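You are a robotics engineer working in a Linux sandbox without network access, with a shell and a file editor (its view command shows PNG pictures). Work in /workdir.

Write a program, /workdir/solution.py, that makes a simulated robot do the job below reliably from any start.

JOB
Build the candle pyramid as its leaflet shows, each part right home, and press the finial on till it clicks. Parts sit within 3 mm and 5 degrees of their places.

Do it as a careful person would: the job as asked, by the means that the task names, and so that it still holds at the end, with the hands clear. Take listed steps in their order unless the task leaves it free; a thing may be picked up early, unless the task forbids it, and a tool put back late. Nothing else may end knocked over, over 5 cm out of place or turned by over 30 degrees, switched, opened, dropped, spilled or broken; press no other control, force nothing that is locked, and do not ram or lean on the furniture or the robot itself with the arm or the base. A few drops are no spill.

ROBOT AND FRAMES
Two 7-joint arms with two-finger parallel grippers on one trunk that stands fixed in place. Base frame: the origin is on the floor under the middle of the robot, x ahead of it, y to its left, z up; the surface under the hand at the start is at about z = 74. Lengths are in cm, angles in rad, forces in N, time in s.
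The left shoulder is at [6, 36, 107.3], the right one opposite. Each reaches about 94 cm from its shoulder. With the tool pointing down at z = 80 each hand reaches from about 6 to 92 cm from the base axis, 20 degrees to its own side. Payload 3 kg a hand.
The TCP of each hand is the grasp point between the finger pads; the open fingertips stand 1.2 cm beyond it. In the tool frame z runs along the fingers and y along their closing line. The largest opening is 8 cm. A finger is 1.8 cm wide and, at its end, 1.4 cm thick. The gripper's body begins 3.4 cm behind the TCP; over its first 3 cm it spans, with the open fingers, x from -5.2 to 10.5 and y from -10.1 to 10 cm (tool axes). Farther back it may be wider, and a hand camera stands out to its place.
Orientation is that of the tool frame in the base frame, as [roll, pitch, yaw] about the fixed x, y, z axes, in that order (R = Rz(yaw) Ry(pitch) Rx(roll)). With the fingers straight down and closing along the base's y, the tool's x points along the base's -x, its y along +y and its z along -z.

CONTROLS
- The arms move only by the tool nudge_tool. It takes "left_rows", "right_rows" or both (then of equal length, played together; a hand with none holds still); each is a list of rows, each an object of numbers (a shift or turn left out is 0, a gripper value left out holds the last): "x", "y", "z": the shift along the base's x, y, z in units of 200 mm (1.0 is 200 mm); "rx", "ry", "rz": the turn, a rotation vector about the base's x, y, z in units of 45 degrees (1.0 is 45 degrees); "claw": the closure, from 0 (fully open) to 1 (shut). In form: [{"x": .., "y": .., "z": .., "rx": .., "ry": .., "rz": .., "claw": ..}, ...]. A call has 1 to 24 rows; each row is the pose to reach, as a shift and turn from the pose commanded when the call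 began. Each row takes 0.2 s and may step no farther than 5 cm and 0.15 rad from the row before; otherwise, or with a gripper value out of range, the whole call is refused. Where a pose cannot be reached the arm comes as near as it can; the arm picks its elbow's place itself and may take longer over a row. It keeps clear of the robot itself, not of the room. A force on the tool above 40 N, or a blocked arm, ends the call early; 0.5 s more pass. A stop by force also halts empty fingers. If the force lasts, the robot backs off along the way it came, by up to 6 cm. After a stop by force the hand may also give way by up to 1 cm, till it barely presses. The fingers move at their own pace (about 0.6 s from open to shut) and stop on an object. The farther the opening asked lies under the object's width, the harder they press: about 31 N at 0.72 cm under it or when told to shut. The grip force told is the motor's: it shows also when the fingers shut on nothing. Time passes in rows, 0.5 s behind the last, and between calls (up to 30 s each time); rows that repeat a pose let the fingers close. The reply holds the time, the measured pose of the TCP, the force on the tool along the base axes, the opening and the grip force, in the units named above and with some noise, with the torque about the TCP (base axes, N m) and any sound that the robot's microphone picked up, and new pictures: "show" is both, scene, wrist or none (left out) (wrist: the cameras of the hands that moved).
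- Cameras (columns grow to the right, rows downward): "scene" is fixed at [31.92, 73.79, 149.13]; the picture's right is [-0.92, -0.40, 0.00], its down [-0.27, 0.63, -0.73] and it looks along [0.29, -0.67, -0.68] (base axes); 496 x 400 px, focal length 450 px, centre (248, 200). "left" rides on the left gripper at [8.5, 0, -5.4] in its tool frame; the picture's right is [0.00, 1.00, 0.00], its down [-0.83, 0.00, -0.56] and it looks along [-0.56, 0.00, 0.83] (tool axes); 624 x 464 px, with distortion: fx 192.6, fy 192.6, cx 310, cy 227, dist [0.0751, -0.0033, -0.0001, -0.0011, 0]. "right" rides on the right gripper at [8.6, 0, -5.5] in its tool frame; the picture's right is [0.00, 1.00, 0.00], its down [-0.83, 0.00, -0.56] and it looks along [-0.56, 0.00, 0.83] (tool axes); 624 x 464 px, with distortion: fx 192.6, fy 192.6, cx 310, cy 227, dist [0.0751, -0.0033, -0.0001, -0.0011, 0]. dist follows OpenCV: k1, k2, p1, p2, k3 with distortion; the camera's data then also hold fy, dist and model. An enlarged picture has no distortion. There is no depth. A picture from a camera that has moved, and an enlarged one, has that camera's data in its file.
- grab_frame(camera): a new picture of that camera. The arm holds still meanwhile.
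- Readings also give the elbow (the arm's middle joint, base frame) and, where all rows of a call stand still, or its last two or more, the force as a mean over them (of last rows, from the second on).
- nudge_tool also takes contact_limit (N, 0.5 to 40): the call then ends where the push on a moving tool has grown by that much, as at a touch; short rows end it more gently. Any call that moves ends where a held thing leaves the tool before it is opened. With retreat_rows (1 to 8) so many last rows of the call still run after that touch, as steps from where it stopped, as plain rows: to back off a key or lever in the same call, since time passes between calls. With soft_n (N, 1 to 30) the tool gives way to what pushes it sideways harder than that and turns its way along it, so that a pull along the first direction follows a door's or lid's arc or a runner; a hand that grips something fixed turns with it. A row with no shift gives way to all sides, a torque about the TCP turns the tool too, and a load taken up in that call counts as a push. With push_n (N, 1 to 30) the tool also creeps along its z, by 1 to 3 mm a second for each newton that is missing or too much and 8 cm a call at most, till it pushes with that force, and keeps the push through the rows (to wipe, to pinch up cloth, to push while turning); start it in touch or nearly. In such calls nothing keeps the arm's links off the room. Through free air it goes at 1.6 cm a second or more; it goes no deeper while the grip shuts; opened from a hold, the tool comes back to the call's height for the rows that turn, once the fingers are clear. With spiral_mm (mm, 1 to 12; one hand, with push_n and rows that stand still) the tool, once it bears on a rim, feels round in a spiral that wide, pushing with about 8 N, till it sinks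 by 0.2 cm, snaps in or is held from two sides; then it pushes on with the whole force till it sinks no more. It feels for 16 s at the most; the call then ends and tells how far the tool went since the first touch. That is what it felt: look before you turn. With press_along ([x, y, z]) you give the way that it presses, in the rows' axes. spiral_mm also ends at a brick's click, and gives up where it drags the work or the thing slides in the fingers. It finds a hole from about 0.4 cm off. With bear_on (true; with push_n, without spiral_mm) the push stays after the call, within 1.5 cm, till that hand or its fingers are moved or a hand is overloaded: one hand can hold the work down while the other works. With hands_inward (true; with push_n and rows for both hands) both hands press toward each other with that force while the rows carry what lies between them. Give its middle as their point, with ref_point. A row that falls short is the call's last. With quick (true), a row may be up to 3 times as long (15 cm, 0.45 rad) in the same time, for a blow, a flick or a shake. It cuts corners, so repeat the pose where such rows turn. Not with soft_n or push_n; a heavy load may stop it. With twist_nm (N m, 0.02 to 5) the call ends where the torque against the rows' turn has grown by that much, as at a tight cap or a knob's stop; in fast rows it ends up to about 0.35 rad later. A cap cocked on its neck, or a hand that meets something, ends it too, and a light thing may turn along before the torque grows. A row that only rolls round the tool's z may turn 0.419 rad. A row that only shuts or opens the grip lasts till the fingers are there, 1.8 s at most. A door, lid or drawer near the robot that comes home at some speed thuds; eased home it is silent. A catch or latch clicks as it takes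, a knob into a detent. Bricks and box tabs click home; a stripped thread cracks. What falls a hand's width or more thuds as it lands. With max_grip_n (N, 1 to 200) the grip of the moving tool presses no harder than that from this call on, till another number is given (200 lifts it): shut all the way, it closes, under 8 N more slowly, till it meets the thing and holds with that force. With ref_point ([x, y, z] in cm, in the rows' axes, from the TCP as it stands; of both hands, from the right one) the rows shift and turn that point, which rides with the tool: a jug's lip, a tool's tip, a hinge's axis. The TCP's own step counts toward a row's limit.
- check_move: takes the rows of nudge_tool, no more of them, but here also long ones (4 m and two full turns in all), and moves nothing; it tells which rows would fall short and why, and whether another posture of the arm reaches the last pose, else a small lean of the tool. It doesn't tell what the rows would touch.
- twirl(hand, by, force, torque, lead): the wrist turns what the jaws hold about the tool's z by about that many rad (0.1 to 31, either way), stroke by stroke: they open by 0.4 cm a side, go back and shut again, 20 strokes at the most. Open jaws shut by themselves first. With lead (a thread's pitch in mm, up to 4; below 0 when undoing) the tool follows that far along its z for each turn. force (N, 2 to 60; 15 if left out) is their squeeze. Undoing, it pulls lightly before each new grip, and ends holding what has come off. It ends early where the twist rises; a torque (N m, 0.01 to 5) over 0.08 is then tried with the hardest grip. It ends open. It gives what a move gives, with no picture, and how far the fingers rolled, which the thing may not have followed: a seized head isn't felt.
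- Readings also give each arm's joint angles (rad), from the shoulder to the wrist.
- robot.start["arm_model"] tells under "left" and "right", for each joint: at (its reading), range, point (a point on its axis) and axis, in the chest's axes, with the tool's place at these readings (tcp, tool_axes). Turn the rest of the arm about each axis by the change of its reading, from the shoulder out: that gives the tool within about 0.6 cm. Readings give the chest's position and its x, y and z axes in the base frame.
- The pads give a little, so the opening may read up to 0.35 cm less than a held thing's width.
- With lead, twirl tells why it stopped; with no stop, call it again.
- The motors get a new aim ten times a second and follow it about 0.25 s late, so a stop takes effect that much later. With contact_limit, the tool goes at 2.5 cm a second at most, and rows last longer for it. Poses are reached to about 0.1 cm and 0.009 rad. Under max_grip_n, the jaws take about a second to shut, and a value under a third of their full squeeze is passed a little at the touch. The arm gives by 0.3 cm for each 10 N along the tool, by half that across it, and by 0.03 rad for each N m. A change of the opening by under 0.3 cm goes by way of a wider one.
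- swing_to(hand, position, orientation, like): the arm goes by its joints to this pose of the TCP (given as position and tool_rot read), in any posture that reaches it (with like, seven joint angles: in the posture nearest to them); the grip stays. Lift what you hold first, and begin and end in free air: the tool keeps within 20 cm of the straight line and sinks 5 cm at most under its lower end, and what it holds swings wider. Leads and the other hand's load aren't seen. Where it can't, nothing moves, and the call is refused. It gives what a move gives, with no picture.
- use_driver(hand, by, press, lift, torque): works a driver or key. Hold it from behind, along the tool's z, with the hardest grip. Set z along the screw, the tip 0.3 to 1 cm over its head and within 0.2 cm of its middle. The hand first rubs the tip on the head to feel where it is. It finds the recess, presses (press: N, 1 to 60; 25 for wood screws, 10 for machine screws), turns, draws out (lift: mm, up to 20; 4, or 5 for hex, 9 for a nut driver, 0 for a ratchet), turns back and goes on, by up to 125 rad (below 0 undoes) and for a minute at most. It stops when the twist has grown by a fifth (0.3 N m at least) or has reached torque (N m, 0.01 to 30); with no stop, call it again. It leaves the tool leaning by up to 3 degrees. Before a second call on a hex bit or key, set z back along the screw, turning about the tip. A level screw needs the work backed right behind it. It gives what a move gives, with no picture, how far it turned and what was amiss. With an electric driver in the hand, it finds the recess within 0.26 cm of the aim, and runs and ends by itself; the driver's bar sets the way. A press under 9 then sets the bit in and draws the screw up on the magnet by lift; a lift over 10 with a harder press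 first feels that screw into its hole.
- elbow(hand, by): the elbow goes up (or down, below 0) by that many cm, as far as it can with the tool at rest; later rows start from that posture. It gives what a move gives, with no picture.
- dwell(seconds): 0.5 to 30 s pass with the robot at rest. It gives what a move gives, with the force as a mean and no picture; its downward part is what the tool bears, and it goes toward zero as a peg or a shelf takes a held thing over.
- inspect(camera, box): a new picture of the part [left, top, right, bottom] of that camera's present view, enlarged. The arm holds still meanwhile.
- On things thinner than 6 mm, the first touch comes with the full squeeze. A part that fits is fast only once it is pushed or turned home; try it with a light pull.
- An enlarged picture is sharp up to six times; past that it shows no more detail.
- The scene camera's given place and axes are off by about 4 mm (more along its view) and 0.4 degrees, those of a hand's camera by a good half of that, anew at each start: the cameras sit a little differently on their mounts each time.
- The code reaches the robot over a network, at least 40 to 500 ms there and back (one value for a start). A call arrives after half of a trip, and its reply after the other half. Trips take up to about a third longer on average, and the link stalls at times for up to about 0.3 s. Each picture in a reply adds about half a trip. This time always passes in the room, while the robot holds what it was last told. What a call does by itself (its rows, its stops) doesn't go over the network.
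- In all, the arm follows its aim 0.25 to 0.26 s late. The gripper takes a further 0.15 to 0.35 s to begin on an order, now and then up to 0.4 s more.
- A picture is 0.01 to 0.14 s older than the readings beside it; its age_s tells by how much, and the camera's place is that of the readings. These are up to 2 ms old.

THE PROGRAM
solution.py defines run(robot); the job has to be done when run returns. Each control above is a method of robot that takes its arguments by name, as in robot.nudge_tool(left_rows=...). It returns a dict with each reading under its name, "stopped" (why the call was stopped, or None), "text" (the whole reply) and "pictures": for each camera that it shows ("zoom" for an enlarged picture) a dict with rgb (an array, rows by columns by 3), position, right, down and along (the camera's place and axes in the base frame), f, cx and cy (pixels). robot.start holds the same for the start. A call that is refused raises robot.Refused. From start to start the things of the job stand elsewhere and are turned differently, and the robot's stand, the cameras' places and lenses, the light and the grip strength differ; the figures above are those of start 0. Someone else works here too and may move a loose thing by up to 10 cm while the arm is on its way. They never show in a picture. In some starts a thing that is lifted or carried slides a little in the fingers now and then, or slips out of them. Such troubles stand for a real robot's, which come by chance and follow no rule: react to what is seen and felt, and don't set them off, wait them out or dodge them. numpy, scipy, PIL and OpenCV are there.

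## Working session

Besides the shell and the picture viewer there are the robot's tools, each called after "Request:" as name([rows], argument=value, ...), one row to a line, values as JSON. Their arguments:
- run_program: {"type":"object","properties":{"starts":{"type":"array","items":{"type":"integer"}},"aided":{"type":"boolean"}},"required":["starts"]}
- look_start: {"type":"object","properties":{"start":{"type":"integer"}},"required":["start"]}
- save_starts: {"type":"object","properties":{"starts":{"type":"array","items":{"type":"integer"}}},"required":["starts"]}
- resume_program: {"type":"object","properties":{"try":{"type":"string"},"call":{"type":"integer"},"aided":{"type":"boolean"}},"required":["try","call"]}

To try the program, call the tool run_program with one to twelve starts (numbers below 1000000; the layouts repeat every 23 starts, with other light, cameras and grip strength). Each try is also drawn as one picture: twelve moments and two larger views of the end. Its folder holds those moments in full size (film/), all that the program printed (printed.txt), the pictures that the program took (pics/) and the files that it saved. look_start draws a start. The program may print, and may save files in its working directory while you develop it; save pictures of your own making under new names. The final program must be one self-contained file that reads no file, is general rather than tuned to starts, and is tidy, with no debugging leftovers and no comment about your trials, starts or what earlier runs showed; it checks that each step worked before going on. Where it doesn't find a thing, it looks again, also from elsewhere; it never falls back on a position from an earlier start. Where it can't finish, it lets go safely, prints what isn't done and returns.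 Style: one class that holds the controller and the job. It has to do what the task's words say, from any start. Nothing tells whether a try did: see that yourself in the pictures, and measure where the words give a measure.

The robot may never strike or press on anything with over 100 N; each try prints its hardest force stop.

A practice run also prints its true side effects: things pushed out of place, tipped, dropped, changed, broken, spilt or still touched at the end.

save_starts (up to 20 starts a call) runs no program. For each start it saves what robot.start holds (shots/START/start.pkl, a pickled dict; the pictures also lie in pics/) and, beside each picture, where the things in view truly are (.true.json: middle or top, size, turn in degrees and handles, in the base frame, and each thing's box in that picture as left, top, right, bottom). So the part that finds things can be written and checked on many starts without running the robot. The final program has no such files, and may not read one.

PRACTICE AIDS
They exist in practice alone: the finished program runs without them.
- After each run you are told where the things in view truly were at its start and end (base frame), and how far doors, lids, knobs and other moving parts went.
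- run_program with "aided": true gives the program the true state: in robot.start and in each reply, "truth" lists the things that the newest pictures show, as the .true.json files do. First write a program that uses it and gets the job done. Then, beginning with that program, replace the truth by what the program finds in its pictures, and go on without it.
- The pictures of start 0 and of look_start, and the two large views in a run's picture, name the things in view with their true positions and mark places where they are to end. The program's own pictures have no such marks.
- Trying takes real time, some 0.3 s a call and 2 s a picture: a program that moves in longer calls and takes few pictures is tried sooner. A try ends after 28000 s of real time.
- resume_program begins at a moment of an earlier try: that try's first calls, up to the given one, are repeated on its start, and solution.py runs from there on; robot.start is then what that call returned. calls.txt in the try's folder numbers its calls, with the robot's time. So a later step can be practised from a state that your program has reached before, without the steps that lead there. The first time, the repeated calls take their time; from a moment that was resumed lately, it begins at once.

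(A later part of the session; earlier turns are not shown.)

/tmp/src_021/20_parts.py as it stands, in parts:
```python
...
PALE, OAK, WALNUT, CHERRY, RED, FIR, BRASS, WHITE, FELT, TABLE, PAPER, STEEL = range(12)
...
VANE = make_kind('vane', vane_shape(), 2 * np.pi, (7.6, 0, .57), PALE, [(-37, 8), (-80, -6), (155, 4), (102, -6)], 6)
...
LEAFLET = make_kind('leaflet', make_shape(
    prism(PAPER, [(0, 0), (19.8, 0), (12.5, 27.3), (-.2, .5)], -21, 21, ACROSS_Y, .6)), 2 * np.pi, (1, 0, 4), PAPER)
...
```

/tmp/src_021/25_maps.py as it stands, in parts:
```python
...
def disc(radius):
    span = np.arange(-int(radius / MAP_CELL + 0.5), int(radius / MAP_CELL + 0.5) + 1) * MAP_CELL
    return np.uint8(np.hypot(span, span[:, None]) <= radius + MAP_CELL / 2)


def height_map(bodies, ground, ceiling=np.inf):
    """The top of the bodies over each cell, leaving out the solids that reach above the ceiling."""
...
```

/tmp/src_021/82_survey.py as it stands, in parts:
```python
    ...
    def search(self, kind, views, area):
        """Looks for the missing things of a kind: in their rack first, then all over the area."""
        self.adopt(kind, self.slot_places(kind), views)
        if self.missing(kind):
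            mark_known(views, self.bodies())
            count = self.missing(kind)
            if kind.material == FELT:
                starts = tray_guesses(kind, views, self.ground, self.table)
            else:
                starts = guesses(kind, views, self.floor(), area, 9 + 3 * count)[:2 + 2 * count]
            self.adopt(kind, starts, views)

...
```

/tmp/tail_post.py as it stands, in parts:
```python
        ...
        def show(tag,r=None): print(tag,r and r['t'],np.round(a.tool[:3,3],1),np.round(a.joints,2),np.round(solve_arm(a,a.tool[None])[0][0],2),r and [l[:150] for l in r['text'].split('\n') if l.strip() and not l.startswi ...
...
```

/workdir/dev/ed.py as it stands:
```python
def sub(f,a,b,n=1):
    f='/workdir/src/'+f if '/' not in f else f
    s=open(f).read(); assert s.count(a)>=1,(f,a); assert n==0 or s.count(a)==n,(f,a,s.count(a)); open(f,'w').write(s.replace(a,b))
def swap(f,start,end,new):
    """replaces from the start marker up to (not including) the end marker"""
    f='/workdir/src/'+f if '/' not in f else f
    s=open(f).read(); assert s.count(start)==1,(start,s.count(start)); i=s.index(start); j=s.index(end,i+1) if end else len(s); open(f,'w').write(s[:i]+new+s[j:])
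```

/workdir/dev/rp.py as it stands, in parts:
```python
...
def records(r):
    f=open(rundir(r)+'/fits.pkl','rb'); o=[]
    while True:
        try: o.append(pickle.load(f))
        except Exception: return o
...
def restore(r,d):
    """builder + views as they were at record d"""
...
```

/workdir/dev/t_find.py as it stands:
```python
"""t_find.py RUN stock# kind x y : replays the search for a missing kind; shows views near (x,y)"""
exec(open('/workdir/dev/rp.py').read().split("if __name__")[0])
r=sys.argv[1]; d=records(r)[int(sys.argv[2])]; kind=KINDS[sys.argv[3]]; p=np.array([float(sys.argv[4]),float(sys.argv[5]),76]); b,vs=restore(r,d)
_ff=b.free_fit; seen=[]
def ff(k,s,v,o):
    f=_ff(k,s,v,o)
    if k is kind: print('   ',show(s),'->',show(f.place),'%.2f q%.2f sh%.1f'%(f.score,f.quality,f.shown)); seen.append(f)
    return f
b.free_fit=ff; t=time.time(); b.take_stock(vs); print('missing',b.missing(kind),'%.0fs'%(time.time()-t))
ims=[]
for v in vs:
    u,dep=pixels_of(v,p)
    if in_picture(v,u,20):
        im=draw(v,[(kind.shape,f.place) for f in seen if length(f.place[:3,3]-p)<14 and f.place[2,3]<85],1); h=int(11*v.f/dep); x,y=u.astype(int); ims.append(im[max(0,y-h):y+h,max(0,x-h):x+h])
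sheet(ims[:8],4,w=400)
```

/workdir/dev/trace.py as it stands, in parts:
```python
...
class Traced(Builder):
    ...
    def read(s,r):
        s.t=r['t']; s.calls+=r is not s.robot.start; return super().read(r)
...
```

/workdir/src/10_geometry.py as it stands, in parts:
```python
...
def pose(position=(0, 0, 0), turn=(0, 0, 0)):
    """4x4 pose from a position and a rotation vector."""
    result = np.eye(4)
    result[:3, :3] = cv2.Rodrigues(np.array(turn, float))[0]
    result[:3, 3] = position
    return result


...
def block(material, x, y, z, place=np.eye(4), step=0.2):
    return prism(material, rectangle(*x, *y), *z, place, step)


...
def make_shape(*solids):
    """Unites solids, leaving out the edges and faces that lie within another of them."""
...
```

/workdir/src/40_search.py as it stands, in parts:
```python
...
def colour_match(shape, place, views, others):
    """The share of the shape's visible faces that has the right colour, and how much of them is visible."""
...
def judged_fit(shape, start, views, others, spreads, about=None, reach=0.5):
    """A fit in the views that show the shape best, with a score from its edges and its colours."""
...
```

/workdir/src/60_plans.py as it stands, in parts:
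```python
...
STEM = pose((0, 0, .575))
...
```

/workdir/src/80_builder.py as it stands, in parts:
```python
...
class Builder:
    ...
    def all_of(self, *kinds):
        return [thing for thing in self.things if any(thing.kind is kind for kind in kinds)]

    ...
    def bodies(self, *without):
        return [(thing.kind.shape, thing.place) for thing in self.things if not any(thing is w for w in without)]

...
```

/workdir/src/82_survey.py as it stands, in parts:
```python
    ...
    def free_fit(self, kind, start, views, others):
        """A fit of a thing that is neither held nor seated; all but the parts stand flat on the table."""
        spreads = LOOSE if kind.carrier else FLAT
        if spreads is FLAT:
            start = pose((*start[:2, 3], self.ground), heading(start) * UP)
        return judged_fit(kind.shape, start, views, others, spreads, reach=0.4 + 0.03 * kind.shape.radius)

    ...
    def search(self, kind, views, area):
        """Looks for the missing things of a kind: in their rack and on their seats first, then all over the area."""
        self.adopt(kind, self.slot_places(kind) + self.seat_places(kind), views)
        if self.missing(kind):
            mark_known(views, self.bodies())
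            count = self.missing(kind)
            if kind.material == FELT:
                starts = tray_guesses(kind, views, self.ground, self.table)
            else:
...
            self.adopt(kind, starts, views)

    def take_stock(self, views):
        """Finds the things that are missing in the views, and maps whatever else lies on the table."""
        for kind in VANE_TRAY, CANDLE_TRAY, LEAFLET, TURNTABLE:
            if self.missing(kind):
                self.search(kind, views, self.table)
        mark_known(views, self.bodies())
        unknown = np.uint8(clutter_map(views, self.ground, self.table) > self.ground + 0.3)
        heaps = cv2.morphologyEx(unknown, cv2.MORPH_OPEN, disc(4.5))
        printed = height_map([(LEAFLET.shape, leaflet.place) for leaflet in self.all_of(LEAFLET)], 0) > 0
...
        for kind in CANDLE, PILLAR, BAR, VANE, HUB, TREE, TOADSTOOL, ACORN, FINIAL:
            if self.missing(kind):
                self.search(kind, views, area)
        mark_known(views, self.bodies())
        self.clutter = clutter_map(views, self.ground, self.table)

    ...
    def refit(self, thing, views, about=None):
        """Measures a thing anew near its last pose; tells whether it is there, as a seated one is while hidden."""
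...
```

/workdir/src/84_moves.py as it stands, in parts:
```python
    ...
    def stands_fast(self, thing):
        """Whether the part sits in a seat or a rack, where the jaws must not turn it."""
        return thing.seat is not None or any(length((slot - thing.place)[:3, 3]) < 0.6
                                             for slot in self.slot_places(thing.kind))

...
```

View /tmp/a.png

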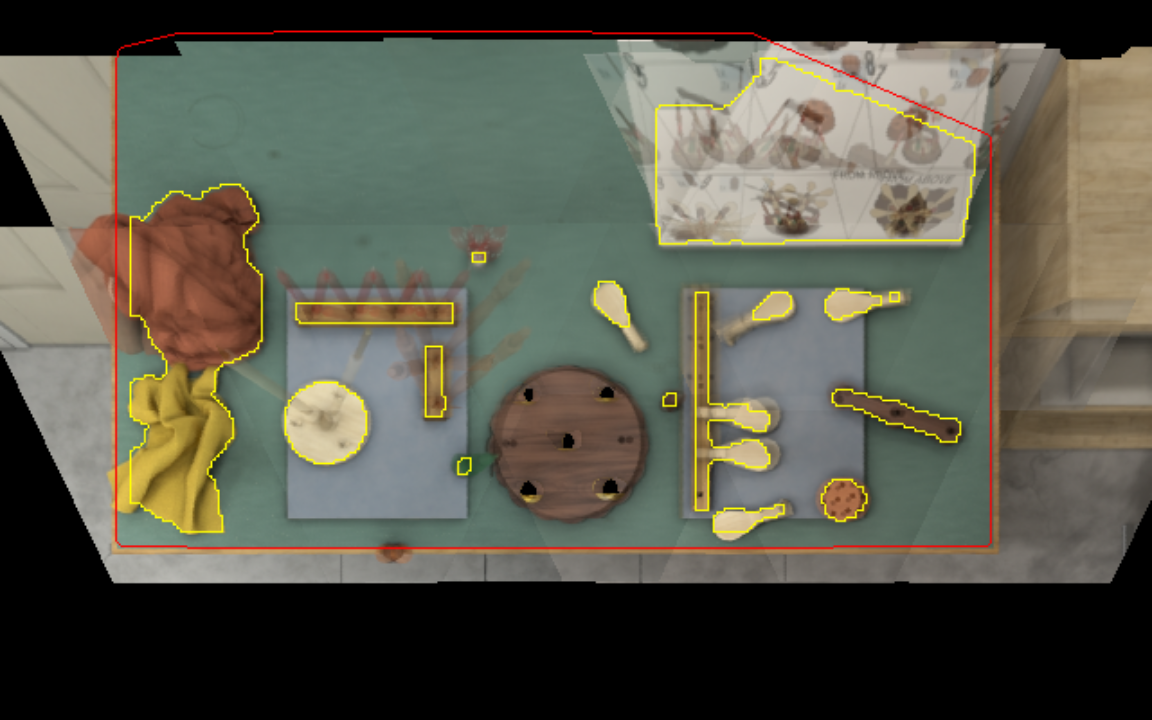

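```bash
cd /workdir && export OMP_NUM_THREADS=1 && python - <<'EOF'
exec(open('/workdir/dev/ed.py').read())
sub('82_survey.py','''        heaps = cv2.morphologyEx(unknown, cv2.MORPH_OPEN, disc(4.5)) > 0
        printed = height_map([(LEAFLET.shape, leaflet.place) for leaflet in self.all_of(LEAFLET)], 0) > 0
        area = self.table & ~heaps & ~printed
''','''        heaps = cv2.morphologyEx(unknown, cv2.MORPH_OPEN, disc(4.5))
        printed = height_map([(LEAFLET.shape, leaflet.place) for leaflet in self.all_of(LEAFLET)], 0) > 0
        area = cv2.dilate(np.uint8(self.table), disc(2)) > (heaps | printed)
''')
sub('82_survey.py','area, 9 + 3 * count)[:2 + 2 * count]','area, 9 + 3 * count + 4 * self.surveys)[:1 + 2 * count + self.surveys]')
EOF
grep -n "9 + 3" src/82_survey.py; python dev/t_find.py 026_123 0 acorn 60 0;  python dev/t_find.py 026_128 258 vane 61 26 | tail -5;  python dev/t_find.py 026_123 186 vane 52 9 | tail -5
```

```text
35:                starts = guesses(kind, views, self.floor(), area, 9 + 3 * count + 4 * self.surveys)[:1 + 2 * count + self.surveys]
    (43.39 30.79 74.16 | 9.3 -3.9 0.5) -> (43.21 30.73 74.07 | 8.8 -1.5 3.0) 0.41 q0.47 sh1.4
    (89.38 50.06 74.19 | -2.9 -9.3 1.3) -> (89.53 50.18 74.26 | -3.5 -12.2 1.2) 0.31 q0.40 sh0.9
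    (42.71 27.33 75.03 | -46.9 60.6 31.9) -> (42.63 27.43 75.07 | -48.5 61.6 27.4) 0.16 q0.32 sh1.9
missing 0 18s
    (67.00 -2.27 92.24 | 0.0 0.0 44.9) -> (67.45 -2.96 92.44 | -5.3 2.5 49.3) 0.09 q0.23 sh2.5
    (58.07 32.08 76.07 | -44.7 6.7 -74.2) -> (58.12 32.25 76.05 | -37.2 7.8 -74.0) 0.74 q0.77 sh4.5
    (58.78 32.32 77.07 | 150.6 9.1 -74.8) -> (58.82 32.32 76.95 | 143.8 7.7 -74.1) 0.63 q0.68 sh4.2
    (77.81 -63.98 75.71 | -85.7 -0.6 -12.6) -> (77.82 -63.89 75.46 | -88.7 -2.4 -11.9) 0.17 q0.19 sh4.1
missing 0 8s
    (57.31 4.09 92.17 | -0.0 -0.0 -117.7) -> (57.81 3.94 92.10 | -1.4 -1.1 -122.5) 0.05 q0.11 sh2.8
    (47.88 7.54 77.21 | 110.7 -3.7 29.1) -> (47.94 7.46 77.34 | 122.2 -1.7 28.4) 0.65 q0.70 sh4.0
    (48.01 7.57 77.36 | 146.1 -3.7 26.5) -> (47.94 7.47 77.36 | 123.4 -1.9 28.4) 0.66 q0.71 sh4.0
    (76.29 -58.57 74.67 | 85.1 -22.6 170.2) -> (76.22 -58.58 74.70 | 84.8 -22.5 169.8) 0.10 q0.12 sh2.0
missing 0 8s
```

```bash
cd /workdir && cat src/60_plans.py; sed -n 150,249p src/10_geometry.py
```

```text
# ---------------------------------------------------------------- the leaflet's steps, grips and routes
LEANS = np.radians([0, *np.outer([6, 12, 18, 24, 30, 38, 46, 55, 65, 77, 90], [1, -1]).flat])
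PAD_SPOTS = [((0, 0, .35), 0), ((0, 0, .75), .4), ((.4, 0, .8), 3), ((-.4, 0, .8), 3)]    # with the cost of each
ROUND = [(spin(k * np.pi / 12), 0) for k in range(24)]
ENDS = [(np.eye(4), 0), (spin(np.pi), 0)]
FLIPPED = [(pose((0, 0, 13.69), (0, np.pi, 0)) @ turn, .01) for turn, _ in ROUND]
# The jaws roll a vane's square stem flat if it is off by little; beyond that they may wedge it or roll it over.
STEM = pose((0, 0, .575))
ROLLED = [(STEM @ pose(turn=(angle, 0, 0)) @ inverse(STEM), 20 * angle ** 2 if abs(angle) < .4 else 7)
          for angle in np.radians([0, *np.outer([4, 9, 15, 21, 30, 40], [1, -1]).flat])]
SLIDES = np.array([np.eye(4)] + [pose((x, 0, z), (0, swing, 0)) for x, z, swing in itertools.product(
    np.linspace(-1.2, 1.2, 9), np.linspace(-.9, .9, 7), np.linspace(-.42, .42, 13))])
ALIKE = 0.05                    # the highest cost of an aspect for a part in a rack or a seat
SKEWS = (.45, -.45, .85, -.85)  # by how much (rad) the closing jaws may swing a lying vane round
ON_TIP = pose(turn=(0, 1.25, 0))    # stood on its tip like this and let go, a vane falls face up
ON_RIM = pose(turn=(0, .3, 0))      # stood on its foot's rim like this and let go, a figure rocks upright
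RACK_GRIP = Record(tool=pointing((0, 10, 2.6)), width=2.4, cost=0)
VANE_TRAY.opening, VANE_TRAY.aspects = 4.0, np.array([
    pose((x, 10, 0), (0, 0, yaw)) @ pose((0, -10, 0)) for x in np.linspace(-13, 13, 11) for yaw in (0, np.pi)])


def make_step(kind, number, carrier, seats, depth, holds, opening, aspects=ROUND, lean=0.0, rolls=(0,)):
    """Adds to a kind of part: its step's number in the leaflet; its seats on its carrier and how deep it sinks in
    there; its holds as (x, z, width), the best first; the jaws' opening for it; the motions that leave it alike
    to the jaws, each with a cost; the best lean of the tool, and its rolls about the part's x axis."""
    vars(kind).update(number=number, carrier=carrier, seats=seats, depth=depth, holds=holds, opening=opening, lean=lean,
                      rolls=rolls, grips=None, aspects=np.array([aspect for aspect, _ in aspects]),
                      aspect_costs=np.array([cost for _, cost in aspects]))
    return kind


STEPS = [
    make_step(TURNTABLE, 2, BASE, [pose((0, 0, BASE_TOP + .19))], 2.8,
              [(0, 13.55, 1.2), (0, 11, 1.2), (0, 8, 1.2)], 3.2),
    make_step(TREE, 3, TURNTABLE, PEGS[:1], 1.12, [(0, 1.58, 2.98)], 4.2, lean=.52),
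    make_step(TOADSTOOL, 3, TURNTABLE, PEGS[1:2], 1.12, [(0, 3.25, 2.89), (0, 1.1, 2.2)], 4.2, lean=.52),
    make_step(ACORN, 3, TURNTABLE, PEGS[2:], 1.12, [(0, 2.45, 2.76)], 4.1, lean=.52),
    make_step(CANDLE, 4, BASE, [pose(cup) @ pose((0, 0, .2)) for cup in CUPS], 1.4,
              [(0, 4.4, 1.39), (0, 5.2, 1.39), (0, 3.6, 1.39)], 3),
    make_step(PILLAR, 5, BASE, [pose((x, 0, BASE_TOP - 1.34)) for x in (-7.8, 7.8)], 1.34,
              [(0, 11.5, 1.77), (0, 7.5, 1.79)], 3.4, ROUND + FLIPPED),
    make_step(BAR, 6, BASE, [pose((0, 0, BASE_TOP + 11.01))], 3.3, [(4, .69, 2.4), (5, .69, 2.4), (4, 1.38, 2.4)], 3.8,
              ENDS),
    make_step(HUB, 7, TURNTABLE, [pose((0, 0, SHAFT_TOP))], 2.9, [(0, .9, 5.79)], 7.4),
    make_step(VANE, 8, HUB, SOCKETS, 1.29, [(2.1, .575, 1.16)], 2.3, ROLLED, rolls=np.arange(4) * np.pi / 2),
    make_step(FINIAL, 9, HUB, [pose((0, 0, HUB_TOP))], 1.1, [(0, 2.1, 2.2), (0, 1.7, 2.2)], 3.5)]


def cost_of(choice):
    return choice.cost


def is_round(kind):
    """Whether the part may sit on its seat turned any way about its axis."""
    return len(kind.aspects) >= len(ROUND)


def grips_of(kind):
    """The tool's poses in the part's frame at which only the pads touch it, the best first."""
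    if kind.grips is None:
        points, kind.grips = skin(kind.shape, 0.3), []
        for (rank, (x, z, width)), roll, yaw, lean, (spot, cost) in itertools.product(
                enumerate(kind.holds), kind.rolls, (0,) if is_round(kind) else (0, np.pi), LEANS, PAD_SPOTS):
            tool = pose((x, 0, z), (roll, 0, 0)) @ pointing((0, 0, 0), yaw, lean) @ inverse(pose(spot))
            local = moved(inverse(tool), points)
            if (all(shape_distance(FINGER, moved(inverse(p), local)).min() > -0.1 for p in finger_places(width))
                    and all(shape_distance(shape, local).min() > 0.25 for shape in (PALM, FITTINGS))):
                cost += 0.8 * rank + 1.5 * abs(lean - kind.lean) + 1.6 * bool(roll)
                kind.grips.append(Record(tool=tool, width=width, cost=cost))
        kind.grips.sort(key=cost_of)
    return kind.grips


def make_room(heights):
    """The heights that fingers and palm keep above at three grades of ease, and those for travel and the arm."""
    def widened(radius, margin):
        return cv2.dilate(heights, disc(radius)) + margin

    wide = arm = heights
    for inner in np.arange(0, LINK, 0.5):
        wide = cv2.dilate(wide, disc(0.5))
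        arm = np.maximum(arm, wide + np.float32(np.sqrt(LINK ** 2 - inner ** 2)))
    return Record(fingers=[widened(.25, -.25), widened(.5, -.05), widened(1, .15)], travel=widened(3, 2.5),
                  body=[widened(.75, .3), widened(1.25, .6), widened(2.25, 1)], arm=[arm, cv2.dilate(arm, disc(2)) + 1])


def headroom(heights, points):
    return (points[..., 2] - height_at(heights, points)).min(-1)


def ease_of(maps, tools, points):
    """How many of the maps the points keep above, for each tool pose."""
    grades = np.zeros(len(tools), int)
    for first in range(0, len(tools), 200):
        spread = spread_over(tools[first:first + 200].astype(np.float32), points)
        cells = cells_of(spread)
        grades[first:first + 200] = sum((spread[..., 2] > heights[cells]).all(1) for heights in maps)
    return grades


def reach_costs(arms, room, tools, opening):
    """For each arm, the cost of coming down on each of the tool poses from above."""
    shape, tools = tools.shape[:-2], tools.reshape(-1, 4, 4)
    costs = np.full((len(arms), len(tools)), np.inf)
    index = np.flatnonzero((tools[:, 2, 2] < 0.1) & (np.abs(tools[:, 2, 1]) < 0.55))
    ease = ease_of(room.fingers, tools[index], np.float32(finger_skin(opening)))
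    index, ease = index[ease > 0], ease[ease > 0]
    ease = np.minimum(ease, ease_of(room.body, tools[index], BODY_SKIN))
    index, ease = index[ease > 0], ease[ease > 0]
    for k, arm in enumerate(arms if len(index) else ()):
        joints, strain = solve_arm(arm, tools[index])
        high = np.isfinite(strain) & (joints[:, 3] < 1.2)
        strain[high] = np.maximum(strain[high], solve_arm(arm, pose(7 * UP) @ tools[index[high]])[1])
        balls = arm_balls(arm, joints)
        free = sum(headroom(heights, balls) > 0 for heights in room.arm)
        costs[k, index] = strain + np.array([0, 4, 1.2, 0])[ease] + np.array([np.inf, 3, 0])[free]
        for failed in arm.failures:
            costs[k] += 3 * np.exp(-length(tools[:, :3, 3] - failed[:3, 3]) / 3 - turn_between(tools, failed) / 0.6)
    return costs.reshape(len(arms), *shape)


def opening_for(kind, skew):
    return kind.opening + 3 * abs(skew)


def handling(arms, room, kind, places, grips, most=np.inf, skew=0.0):
    """By arm, pose of the part and grip: the least cost of having the hand there, turned by the skew about the
    vertical, and the aspect that gives it, out of those that cost the most or less."""
    index = np.flatnonzero(kind.aspect_costs <= most)
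    tools = np.array(places)[:, None, None] @ kind.aspects[index, None] @ np.array([grip.tool for grip in grips])
    tools[..., :3, :3] = spin(skew)[:3, :3] @ tools[..., :3, :3]
    costs = reach_costs(arms, room, tools, opening_for(kind, skew)) + kind.aspect_costs[index, None]
    return costs.min(2), index[costs.argmin(2)]


def free_skews(kind, place, heights):
    """The skews through which a lying part can swing about its hold without meeting anything."""
    pivot, points = moved(place, np.array([kind.holds[0][0], 0, kind.holds[0][1]])), moved(place, skin(kind.shape, 0.5))
    return [skew for skew in SKEWS
            if all(headroom(heights, pivot + moved(spin(share * skew), points - pivot)) > -0.4 for share in (0.5, 1))]


def lies_on(thing, tray):
    return shape_distance(tray.kind.shape, moved(inverse(tray.place) @ thing.place, thing.kind.shape.hull)).min() < 0.2


def is_wedged(arm):
    """Whether the jaws hold a vane's stem by its edges."""
    return arm.load.kind is VANE and arm.opening > VANE.holds[0][2] + 0.12


def places_in_jaws(arm):
    """The poses into which the held part may have slid and swung between the pads, the expected one first; the
    jaws may also have rolled a vane either way."""
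    places = [arm.load.place]
    if arm.load.kind is VANE:
        _, y, z = arm.tool[:3, 1] @ places[0][:3, :3]
        nearest = wrapped(np.arctan2(z, y) + np.pi / 4 * is_wedged(arm), np.pi / 2)
        places = [places[0] @ STEM @ pose(turn=(nearest + k * np.pi / 2, 0, 0)) @ inverse(STEM) for k in (0, -1, 1)]
    return (arm.tool @ SLIDES[:, None] @ inverse(arm.tool) @ places).reshape(-1, 4, 4)


def open_space(heights, table, centre):
    """For each cell that is neither near the centre nor behind it, how far the low and level ground reaches round."""
    level = cv2.morphologyEx(heights, cv2.MORPH_GRADIENT, np.ones((3, 3))) < 0.1
    level &= table & (heights < heights.min() + TRAY_TOP + 0.3)
    space = MAP_CELL * cv2.distanceTransform(np.uint8(level), cv2.DIST_L2, 5)
    return space * (length(np.minimum(MAP_SPOTS - centre[:2], (0, np.inf))) >= 18)


def resting_places(thing, heights, table, centre):
    """Poses in which the part can be laid down on open spots."""
    kind, space = thing.kind, open_space(heights, table, centre)
    spots, places = MAP_SPOTS[::5, ::5].reshape(-1, 2), []
    rests = kind.rests[kind is PILLAR or kind is VANE:]
    if kind is VANE and thing.place[2, 2] < -0.5:
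        rests.append(ON_TIP)
    if kind.number == TREE.number and thing.place[2, 2] < 0.9:
        rests.append(ON_RIM)
    for rest in rests:
        for k in range(1 if is_round(kind) and abs(rest[2, 2]) > 0.99 else 8):
            attitude = spin(k * np.pi / 4) @ rest @ pose(-kind.shape.middle)
            points = moved(attitude, np.vstack([kind.shape.hull[::4], skin(kind.shape, 1.5)]))
            gaps = height_at(space, spots[:, None] + points[:, :2]).min(1) - 3 * (rest is ON_TIP)
            scores = np.where(gaps > 1, np.minimum(gaps, 5), -np.inf)
            for i in {np.argmax(scores - 0.12 * length(spots - (60, y))) for y in (30, 0, -30) if gaps.max() > 1}:
                height = height_at(heights, spots[i]) - moved(attitude, kind.shape.hull)[:, 2].min()
                places.append(shifted(attitude, (*spots[i], height)))
    return places


def righted(kind, place):
    """The pose in which a part ends when it is let go at the place; a figure on its foot's rim rocks upright."""
    if kind.number != TREE.number or place[2, 2] < 0.9:
        return place
    return raised(levelled(place), moved(place, kind.shape.hull)[:, 2].min() - place[2, 3])


def all_balls(arm, tools, joints):
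    """Centres of the balls that cover the hand and the arm, for each tool pose."""
    return np.concatenate([spread_over(tools, HAND_BALLS), arm_balls(arm, joints)], 1)


def ball_gaps(balls, others):
    """For each set of balls, its gap to the other balls."""
    return length(balls[:, :, None] - others.reshape(-1, 3)).min((1, 2)) - 2 * BALL


def routes(arm, target, points, room, low):
    """Ways from the tool's pose to above the target, straight and bowed, that keep its points over the things."""
    start, share = arm.tool, np.linspace(0, 1, 30)
    ends = solve_arm(arm, np.array([start, target]))[0]
    ends[0, 6] = arm.joints[6] + wrapped(ends[0, 6] - arm.joints[6])
    tools = arm_chain(arm, ends[0] + share[:, None] * (ends[1] - ends[0]))[0]
    errors = turn_of(np.array([start @ inverse(tools[0]), target @ inverse(tools[-1])]))
    tools[:, :3, :3] = Rotation.from_rotvec(np.c_[1 - share, share] @ errors).as_matrix() @ tools[:, :3, :3]
    way = target[:3, 3] - start[:3, 3]
    for bow in (0, .2, -.2, .4, -.4, .6, -.6):
        path = tools.copy()
        path[:, :3, 3] = start[:3, 3] + np.outer(share, way) + np.outer(np.sin(np.pi * share), bow * np.cross(UP, way))
        if low:
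            path[:-1, 2, 3] = min(start[2, 3], target[2, 3])
        needed = path[:, 2, 3] - np.minimum(headroom(room.travel, spread_over(path, points)) - 2 * (not low), 0)
        needed[1:-1] = np.max([needed[:-2], needed[1:-1], needed[2:]], 0)
        path[:, 2, 3] = np.minimum(np.maximum.accumulate(needed), np.maximum.accumulate(needed[::-1])[::-1])
        yield within_reach(arm, path)


def paced(path, pace):
    """Poses along a path, each at most the pace (cm) and an eighth of a radian from the one before."""
    spans = np.maximum(length(np.diff(path[:, :3, 3], axis=0)) / pace, turn_between(path[1:], path[:-1]) / 0.125)
    times = np.r_[0, np.cumsum(spans + 1e-6)]
    steps = np.linspace(0, times[-1], int(times[-1]) + 2)[1:]
    poses = np.tile(np.eye(4), (len(steps), 1, 1))
    poses[:, :3, :3] = Slerp(times, Rotation.from_matrix(path[:, :3, :3]))(steps).as_matrix()
    poses[:, :3, 3] = np.transpose([np.interp(steps, times, path[:, k, 3]) for k in range(3)])
    return poses


def viewpoints(point, distances, elevations):
    """Tool poses from which the hand's camera sees the point clear of the fingers."""
    tools = []
    for distance, elevation, azimuth, (dip, swerve) in itertools.product(
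            distances, np.radians(elevations), np.arange(16) * np.pi / 8, [(.2, 0), (.5, 0), (.25, .5), (.25, -.5)]):
        tool = pointing(point + distance * polar(np.cos(elevation), azimuth, np.sin(elevation)),
                        azimuth + np.pi + swerve, CAMERA_PITCH + dip - elevation)
        tools.append(tool @ pose(-CAMERA))
    return np.array(tools)


def nearest_alike(kind, place, expected):
    """Of the poses in which the thing looks as it does at the place, the one nearest to the expected one."""
    turn = heading(inverse(place) @ expected)
    return place @ spin(turn - wrapped(turn, kind.period)) if kind.period else place


def seated_pose(kind, seat, place):
    """The pose on the seat for a part that is now at the place; a round one keeps its spin."""
    if not is_round(kind):
        return seat
    return shifted(levelled(place, seat[:3, 2]), seat[:3, 3] - place[:3, 3])
    corners = np.c_[outline, np.zeros(len(outline))]
    sides = np.roll(corners, -1, 0) - corners
    normals = np.cross(unit(sides), UP) * (-1 if hollow else 1)
    heights = (bottom + fractions(top - bottom, step) * (top - bottom))[:, None] * UP
    edges, faces = [], []
    for i, (corner, side, normal) in enumerate(zip(corners, sides, normals)):
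        line = corner + fractions(length(side), step)[:, None] * side
        edges += [(line + top * UP, unit(side), normal, UP, 1), (line + bottom * UP, unit(side), normal, -UP, 1)]
        if not hollow:
            edges.append((corner + heights, UP, normal, normals[i - 1], crease_of(sides[i - 1], side)))
            faces.append((line[::2, None] + heights[::2], normal))
    low, high = outline.min(0), outline.max(0)
    grid = np.array(list(itertools.product(*(a + fractions(b - a, 1.6 * step) * (b - a) for a, b in zip(low, high)))))
    grid = grid[[cv2.pointPolygonTest(outline.astype(np.float32), tuple(p), False) > 0 for p in grid]]
    faces += [(np.c_[grid, np.full(len(grid), z)], way * UP) for z, way in ((top, 1), (bottom, -1))]
    return make_solid(edges, faces, outline, (*low, bottom), (*high, top), False, material, place, hollow)


def block(material, x, y, z, place=np.eye(4), step=0.2):
    return prism(material, rectangle(*x, *y), *z, place, step)


def solid_distance(solid, points):
    """Signed distance of points, given in the solid's own axes."""
    if solid.table is None:
        solid.table = distance_table(solid.outline)
    table, origin, cell = solid.table
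    x, y, z = points[..., 0], points[..., 1], points[..., 2]
    u, v = (np.hypot(x, y), z) if solid.lathed else (x, y)
    u, v = (u - origin[0]) / cell + 0.5, (v - origin[1]) / cell + 0.5
    i, j = np.clip(u, 0, table.shape[0] - 1), np.clip(v, 0, table.shape[1] - 1)
    flat = table[i.astype(int), j.astype(int)] + cell * np.maximum(np.abs(u - i), np.abs(v - j))
    if solid.lathed:
        return flat
    axial = np.maximum(solid.low[2] - z, z - solid.high[2])
    return np.where((flat > 0) & (axial > 0), np.hypot(flat, axial), np.maximum(flat, axial))


def shape_distance(shape, points):
    return np.min([solid_distance(s, moved(s.local, points)) for s in shape.solids], 0)


def make_shape(*solids):
    """Unites solids, leaving out the edges and faces that lie within another of them."""
    shape = Record(solids=[s for s in solids if not s.hollow])
    holes = [s for s in solids if s.hollow]

    def outside(others, points):
        return np.all([np.ones(len(points), bool)] + [solid_distance(o, moved(o.local, points)) > 0 for o in others], 0)

    def rest(solid):
        return [] if solid.hollow else [o for o in shape.solids if o is not solid]

    kept = np.concatenate([outside(rest(s), s.edges[:, 0] - 0.06 * unit(s.edges[:, 2:].sum(1))) for s in solids])
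    shape.edges = np.concatenate([s.edges for s in solids])[kept]
    shape.crease = np.concatenate([s.crease for s in solids])[kept]
    kept = np.concatenate([outside(rest(s), s.faces[:, 0] + 0.05 * s.faces[:, 1])
                           & outside(holes, s.faces[:, 0] - 0.05 * s.faces[:, 1]) for s in shape.solids])
    shape.faces = np.concatenate([s.faces for s in shape.solids])[kept]
    shape.materials = np.concatenate([np.full(len(s.faces), s.material) for s in shape.solids])[kept]
    points = shape.edges[:, 0]
    shape.hull = points[ConvexHull(points).vertices]
    shape.middle = (points.min(0) + points.max(0)) / 2
    shape.radius = length(points - shape.middle).max()
    return shape


def hidden(points, eye, bodies):
    """Which points one of the bodies, each a (shape, pose), hides from the eye."""
    result = np.zeros(len(points), bool)
    rays = eye - points
    reach = length(rays)
    rays = rays / reach[:, None]
    for shape, place in bodies:
        offset = moved(place, shape.middle) - points
        along = np.clip((offset * rays).sum(1), 0, reach)
        passing = np.flatnonzero((length(offset - along[:, None] * rays) < shape.radius) & ~result)
        for solid in shape.solids if len(passing) else ():
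            local = solid.local @ inverse(place)
            start, way = moved(local, points[passing]), rays[passing] @ local[:3, :3].T + 1e-9
            ends = np.stack([(solid.low - start) / way, (solid.high - start) / way])
            enter, leave = np.maximum(ends.min(0).max(1), 0.05), np.minimum(ends.max(0).min(1), reach[passing] - 2.5)
            hit = np.flatnonzero(enter < leave)
            if len(hit):
                steps = enter[hit, None] + (leave - enter)[hit, None] * fractions(14, 1)
                depth = solid_distance(solid, start[hit, None] + steps[..., None] * way[hit, None]).min(1)
                result[passing[hit[depth < -0.035]]] = True
    return result


def outline_points(shape, place, eye, others=(), most=500):
    """Indices of the edge samples that show as lines from the eye."""
    sight = moved(inverse(place), eye) - shape.edges[:, 0]
    a, b = ((sight * shape.edges[:, k]).sum(1) > 0 for k in (2, 3))
    index = np.flatnonzero(np.where(a & b, shape.crease != 0, (a ^ b) & (shape.crease >= 0)))
    if len(index) > most:
        index = index[np.linspace(0, len(index) - 1, most).astype(int)]
    return index[~hidden(moved(place, shape.edges[index, 0]), eye, [(shape, place), *others])]
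```

```bash
cd /workdir && export OMP_NUM_THREADS=1 && cat > dev/t_flip.py <<'EOF'
exec(open('/workdir/dev/rp.py').read().split("if __name__")[0])
PEG=make_shape(block(PALE,(-.33,.33),(-.33,.33),(-1.29,-.15),step=.08))
TWIN=STEM@pose(turn=(np.pi,0,0))@inverse(STEM)
def ev(place,views,others):
    f=judged_fit(PEG,place,views,[*others,(VANE.shape,place)],(.02,.02,.02,.01,.01,.01),reach=.15)
    c=colour_match(PEG,place,views,[*others,(VANE.shape,place)])
    return f.quality,c[0],c[1]
for r in sys.argv[1:]:
  for path in sorted(glob.glob('/workdir/runs/%s*'%r)):
    R=records(path)
    for n,d in enumerate(R):
        if d['what']!='refit' or d['things'][d['thing']][0]!='vane' or d['things'][d['thing']][2] is not None or any(d['thing'] in a['load'] for a in d['arms']): continue
        if d['things'][d['thing']][1][2,3]>88: continue
        b,vs=restore(path,d); t=b.things[d['thing']]
        if not b.refit(t,vs): continue
        o=b.bodies(t); t0=time.time(); A=ev(t.place,vs,o); B=ev(t.place@TWIN,vs,o); t0=time.time()-t0
        sa=b.free_fit(VANE,t.place,vs,o).score; sb=b.free_fit(VANE,t.place@TWIN,vs,o).score
        print(os.path.basename(path)[9:],n,len(vs),show(t.place)[19:],'R' if b.stands_fast(t) else ' ','own q%.2f c%.2f sh%.1f'%A,'| twin q%.2f c%.2f sh%.1f'%B,'| whole %.2f %.2f'%(sa,sb),'%.2fs'%t0,flush=True)
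EOF
timeout 550 python dev/t_flip.py 026_start126 026_start121 | cut -c1-150
```

```text
126 17 12  | 1.2 3.2 -89.9) R own q0.67 c0.04 sh0.1 | twin q0.16 c0.58 sh2.7 | whole 0.76 0.62 0.25s
126 18 12  | 1.2 3.0 -90.1) R own q0.64 c0.05 sh0.1 | twin q0.11 c0.44 sh2.7 | whole 0.75 0.59 0.22s
126 19 12  -36.7 7.5 -143.1)   own q0.80 c0.92 sh2.4 | twin q0.11 c0.32 sh1.4 | whole 0.83 0.74 0.23s
126 20 12 | -37.0 8.0 -103.8)   own q0.67 c0.73 sh1.9 | twin q0.13 c0.40 sh4.2 | whole 0.74 0.56 0.23s
126 21 12  | -37.1 7.8 -36.6)   own q0.59 c0.77 sh2.7 | twin q0.13 c0.43 sh4.2 | whole 0.73 0.60 0.24s
126 22 12  | 164.9 7.7 21.3)   own q0.12 c0.82 sh3.2 | twin q0.66 c0.65 sh1.3 | whole 0.63 0.72 0.22s
126 25 1  -36.9 7.2 -143.1)   own q0.69 c0.85 sh0.4 | twin q0.13 c0.33 sh0.7 | whole 0.72 0.58 0.02s
126 26 1  -36.6 7.1 -143.1)   own q0.76 c0.88 sh0.4 | twin q0.09 c0.33 sh0.7 | whole 0.70 0.56 0.02s
126 29 1  | -37.2 7.6 127.9)   own q0.67 c0.79 sh0.3 | twin q0.06 c0.38 sh0.7 | whole 0.77 0.61 0.02s
126 151 1 | -37.0 6.9 -103.9)   own q0.75 c0.90 sh0.5 | twin q0.04 c0.27 sh0.8 | whole 0.73 0.51 0.02s
126 152 1 | -36.8 6.9 -104.0)   own q0.78 c0.91 sh0.5 | twin q0.04 c0.19 sh0.8 | whole 0.73 0.49 0.02s
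126 155 1 | -36.4 7.5 41.9)   own q0.58 c0.83 sh0.5 | twin q0.08 c0.34 sh0.8 | whole 0.79 0.61 0.02s
126 156 1 | -36.8 7.8 41.9)   own q0.50 c0.66 sh0.3 | twin q0.05 c0.31 sh0.8 | whole 0.80 0.62 0.02s
126 157 1 | -36.9 8.0 41.8)   own q0.44 c0.55 sh0.2 | twin q0.16 c0.38 sh0.4 | whole 0.75 0.69 0.02s
126 167 1  | -1.7 2.9 -89.1) R own q0.00 c0.00 sh0.0 | twin q0.03 c0.37 sh0.6 | whole 0.78 0.61 0.02s
126 168 1  | -1.6 3.3 -89.2) R own q0.00 c0.00 sh0.0 | twin q0.14 c0.29 sh0.6 | whole 0.78 0.64 0.02s
126 176 1  | -35.7 7.4 -36.4)   own q0.68 c0.80 sh0.4 | twin q0.07 c0.60 sh0.8 | whole 0.68 0.55 0.02s
126 177 1  | -36.5 7.5 -36.6)   own q0.74 c0.84 sh0.4 | twin q0.08 c0.62 sh0.7 | whole 0.67 0.50 0.02s
126 180 1  | -32.7 8.4 -46.1)   own q0.78 c0.83 sh0.4 | twin q0.07 c0.58 sh0.8 | whole 0.67 0.52 0.02s
126 181 1  | -1.6 3.6 -89.3) R own q0.00 c0.00 sh0.0 | twin q0.02 c0.35 sh0.6 | whole 0.78 0.58 0.02s
126 182 1  | -2.0 3.4 -89.2) R own q0.00 c0.00 sh0.0 | twin q0.03 c0.26 sh0.6 | whole 0.75 0.59 0.02s
126 190 1  | -36.6 7.6 128.0)   own q0.73 c0.81 sh0.5 | twin q0.15 c0.53 sh0.8 | whole 0.76 0.61 0.02s
126 191 1  | -36.7 7.5 128.0)   own q0.79 c0.86 sh0.5 | twin q0.15 c0.56 sh0.7 | whole 0.72 0.54 0.02s
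126 194 1 | -36.8 7.3 0.8)   own q0.59 c0.83 sh0.5 | twin q0.07 c0.38 sh0.8 | whole 0.73 0.57 0.02s
126 195 1 | -35.9 7.3 0.8)   own q0.73 c0.83 sh0.4 | twin q0.07 c0.60 sh0.8 | whole 0.71 0.56 0.02s
126 196 1 | -36.3 7.5 0.7)   own q0.77 c0.83 sh0.4 | twin q0.11 c0.62 sh0.8 | whole 0.68 0.52 0.02s
126 204 1  | -35.3 7.3 -46.4)   own q0.77 c0.84 sh0.3 | twin q0.06 c0.59 sh0.8 | whole 0.73 0.58 0.02s
126 205 1  | -36.2 7.7 -46.7)   own q0.83 c0.87 sh0.4 | twin q0.08 c0.67 sh0.7 | whole 0.72 0.54 0.02s
126 213 1  | 143.0 7.7 17.9)   own q0.07 c0.37 sh0.8 | twin q0.57 c0.83 sh0.5 | whole 0.62 0.78 0.02s
126 214 1  | 143.2 7.3 18.0)   own q0.08 c0.33 sh0.8 | twin q0.60 c0.83 sh0.5 | whole 0.63 0.80 0.02s
126 215 1  | 142.7 7.5 18.0)   own q0.06 c0.29 sh0.8 | twin q0.65 c0.85 sh0.5 | whole 0.58 0.77 0.02s
126 240 12  | 155.2 5.1 164.1)   own q0.60 c0.95 sh2.0 | twin q0.30 c0.12 sh0.8 | whole 0.75 0.73 0.11s
126 243 1  | 154.3 4.2 164.4)   own q0.65 c0.96 sh0.8 | twin q0.29 c0.16 sh0.2 | whole 0.72 0.69 0.02s
126 244 1  | 154.1 4.6 164.2)   own q0.51 c0.93 sh0.7 | twin q0.40 c0.09 sh0.2 | whole 0.62 0.57 0.02s
126 247 1  | -7.2 6.9 119.6)   own q0.00 c0.00 sh0.0 | twin q0.00 c0.00 sh0.0 | whole 0.46 0.45 0.00s
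126 248 1  | 154.1 4.2 89.6)   own q0.55 c0.93 sh0.7 | twin q0.33 c0.12 sh0.2 | whole 0.77 0.75 0.02s
126 249 1  | 153.9 4.2 90.0)   own q0.64 c0.95 sh0.8 | twin q0.48 c0.22 sh0.2 | whole 0.77 0.75 0.02s
126 250 1  | 153.8 4.5 89.9)   own q0.47 c0.92 sh0.7 | twin q0.49 c0.09 sh0.2 | whole 0.68 0.65 0.02s
126 253 1  | -43.9 14.8 77.2)   own q0.00 c0.00 sh0.0 | twin q0.00 c0.00 sh0.0 | whole 0.70 0.70 0.01s
126 254 1  | -36.0 7.0 77.0)   own q0.63 c0.77 sh0.2 | twin q0.05 c0.64 sh0.7 | whole 0.73 0.61 0.02s
126 255 1  | -36.2 7.0 76.9)   own q0.78 c0.80 sh0.3 | twin q0.05 c0.56 sh0.7 | whole 0.76 0.59 0.02s
126 256 1  | -36.3 7.3 76.9)   own q0.74 c0.76 sh0.3 | twin q0.08 c0.65 sh0.7 | whole 0.73 0.57 0.02s
121 17 12 | -0.0 3.6 -89.8) R own q0.39 c0.58 sh0.1 | twin q0.13 c0.97 sh1.9 | whole 0.75 0.65 0.15s
121 18 12 | 1.0 3.1 -90.0) R own q0.63 c0.04 sh0.0 | twin q0.17 c0.84 sh3.3 | whole 0.80 0.67 0.15s
121 19 12 | 0.7 3.2 -89.8) R own q0.44 c0.04 sh0.1 | twin q0.19 c0.65 sh3.4 | whole 0.77 0.64 0.17s
121 20 12  -37.2 7.7 66.7)   own q0.65 c0.55 sh1.6 | twin q0.08 c0.73 sh5.0 | whole 0.76 0.63 0.18s
121 21 12 | -36.0 7.9 -21.9)   own q0.55 c0.92 sh4.2 | twin q0.14 c0.35 sh2.8 | whole 0.70 0.57 0.15s
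121 40 8 | -0.4 3.0 -89.8) R own q0.00 c0.00 sh0.0 | twin q0.15 c0.86 sh2.1 | whole 0.79 0.68 0.09s
121 41 8 | 0.0 3.4 -89.8) R own q0.57 c0.53 sh0.2 | twin q0.09 c0.72 sh3.1 | whole 0.82 0.67 0.12s
121 42 8 | 1.1 3.4 -89.9) R own q0.00 c0.48 sh0.2 | twin q0.19 c0.74 sh2.7 | whole 0.80 0.68 0.15s
121 43 8  -37.1 7.6 66.8)   own q0.70 c0.63 sh1.0 | twin q0.20 c0.75 sh3.2 | whole 0.83 0.73 0.15s
121 44 8 | -37.1 7.9 -21.9)   own q0.58 c0.89 sh1.9 | twin q0.10 c0.47 sh2.7 | whole 0.78 0.64 0.16s
121 140 1  -37.4 7.4 66.7)   own q0.55 c0.75 sh0.4 | twin q0.04 c0.40 sh0.8 | whole 0.76 0.62 0.03s
121 141 1  -37.2 7.4 66.7)   own q0.58 c0.75 sh0.4 | twin q0.08 c0.41 sh0.8 | whole 0.76 0.61 0.03s
121 144 1 | -36.9 7.1 -45.2)   own q0.50 c0.82 sh0.4 | twin q0.08 c0.35 sh0.8 | whole 0.66 0.52 0.03s
121 183 1  | -36.4 7.7 66.5)   own q0.49 c0.71 sh0.2 | twin q0.06 c0.37 sh0.8 | whole 0.82 0.66 0.03s
121 184 1  | -37.0 7.7 66.5)   own q0.46 c0.62 sh0.2 | twin q0.04 c0.50 sh0.4 | whole 0.77 0.68 0.03s
121 192 1 | -36.8 7.7 -21.9)   own q0.63 c0.82 sh0.5 | twin q0.08 c0.43 sh0.8 | whole 0.68 0.53 0.03s
121 193 1 | -36.9 7.6 -21.9)   own q0.61 c0.82 sh0.5 | twin q0.08 c0.60 sh0.6 | whole 0.67 0.52 0.03s
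121 196 1 | -35.4 7.9 -47.6)   own q0.78 c0.90 sh0.6 | twin q0.09 c0.36 sh0.7 | whole 0.66 0.47 0.03s
121 197 1 | -35.8 7.6 -47.5)   own q0.69 c0.81 sh0.4 | twin q0.06 c0.59 sh0.8 | whole 0.64 0.50 0.03s
121 198 1 | -36.1 7.8 -47.7)   own q0.76 c0.87 sh0.4 | twin q0.09 c0.66 sh0.7 | whole 0.66 0.48 0.03s
121 206 1 | -0.2 3.3 -89.9) R own q0.00 c0.00 sh0.0 | twin q0.01 c0.94 sh0.6 | whole 0.81 0.66 0.02s
121 207 1 | -0.2 3.5 -90.0) R own q0.00 c0.00 sh0.0 | twin q0.02 c0.95 sh0.6 | whole 0.71 0.58 0.01s
121 215 1 | -0.3 3.3 -89.8) R own q0.00 c0.00 sh0.0 | twin q0.03 c0.35 sh0.6 | whole 0.78 0.58 0.01s
121 216 1 | -2.0 3.5 -89.4) R own q0.00 c0.00 sh0.0 | twin q0.03 c0.26 sh0.6 | whole 0.77 0.60 0.01s
121 224 1 | -1.7 3.0 -89.4) R own q0.00 c0.00 sh0.0 | twin q0.03 c0.36 sh0.6 | whole 0.80 0.62 0.01s
121 225 1 | -2.0 3.4 -89.4) R own q0.00 c0.00 sh0.0 | twin q0.02 c0.26 sh0.6 | whole 0.77 0.59 0.01s
121 233 1 | -35.5 7.9 -45.2)   own q0.69 c0.77 sh0.2 | twin q0.05 c0.57 sh0.1 | whole 0.76 0.75 0.02s
121 234 1 | -37.4 7.4 -45.0)   own q0.43 c0.69 sh0.2 | twin q0.07 c0.56 sh0.5 | whole 0.71 0.62 0.02s
```

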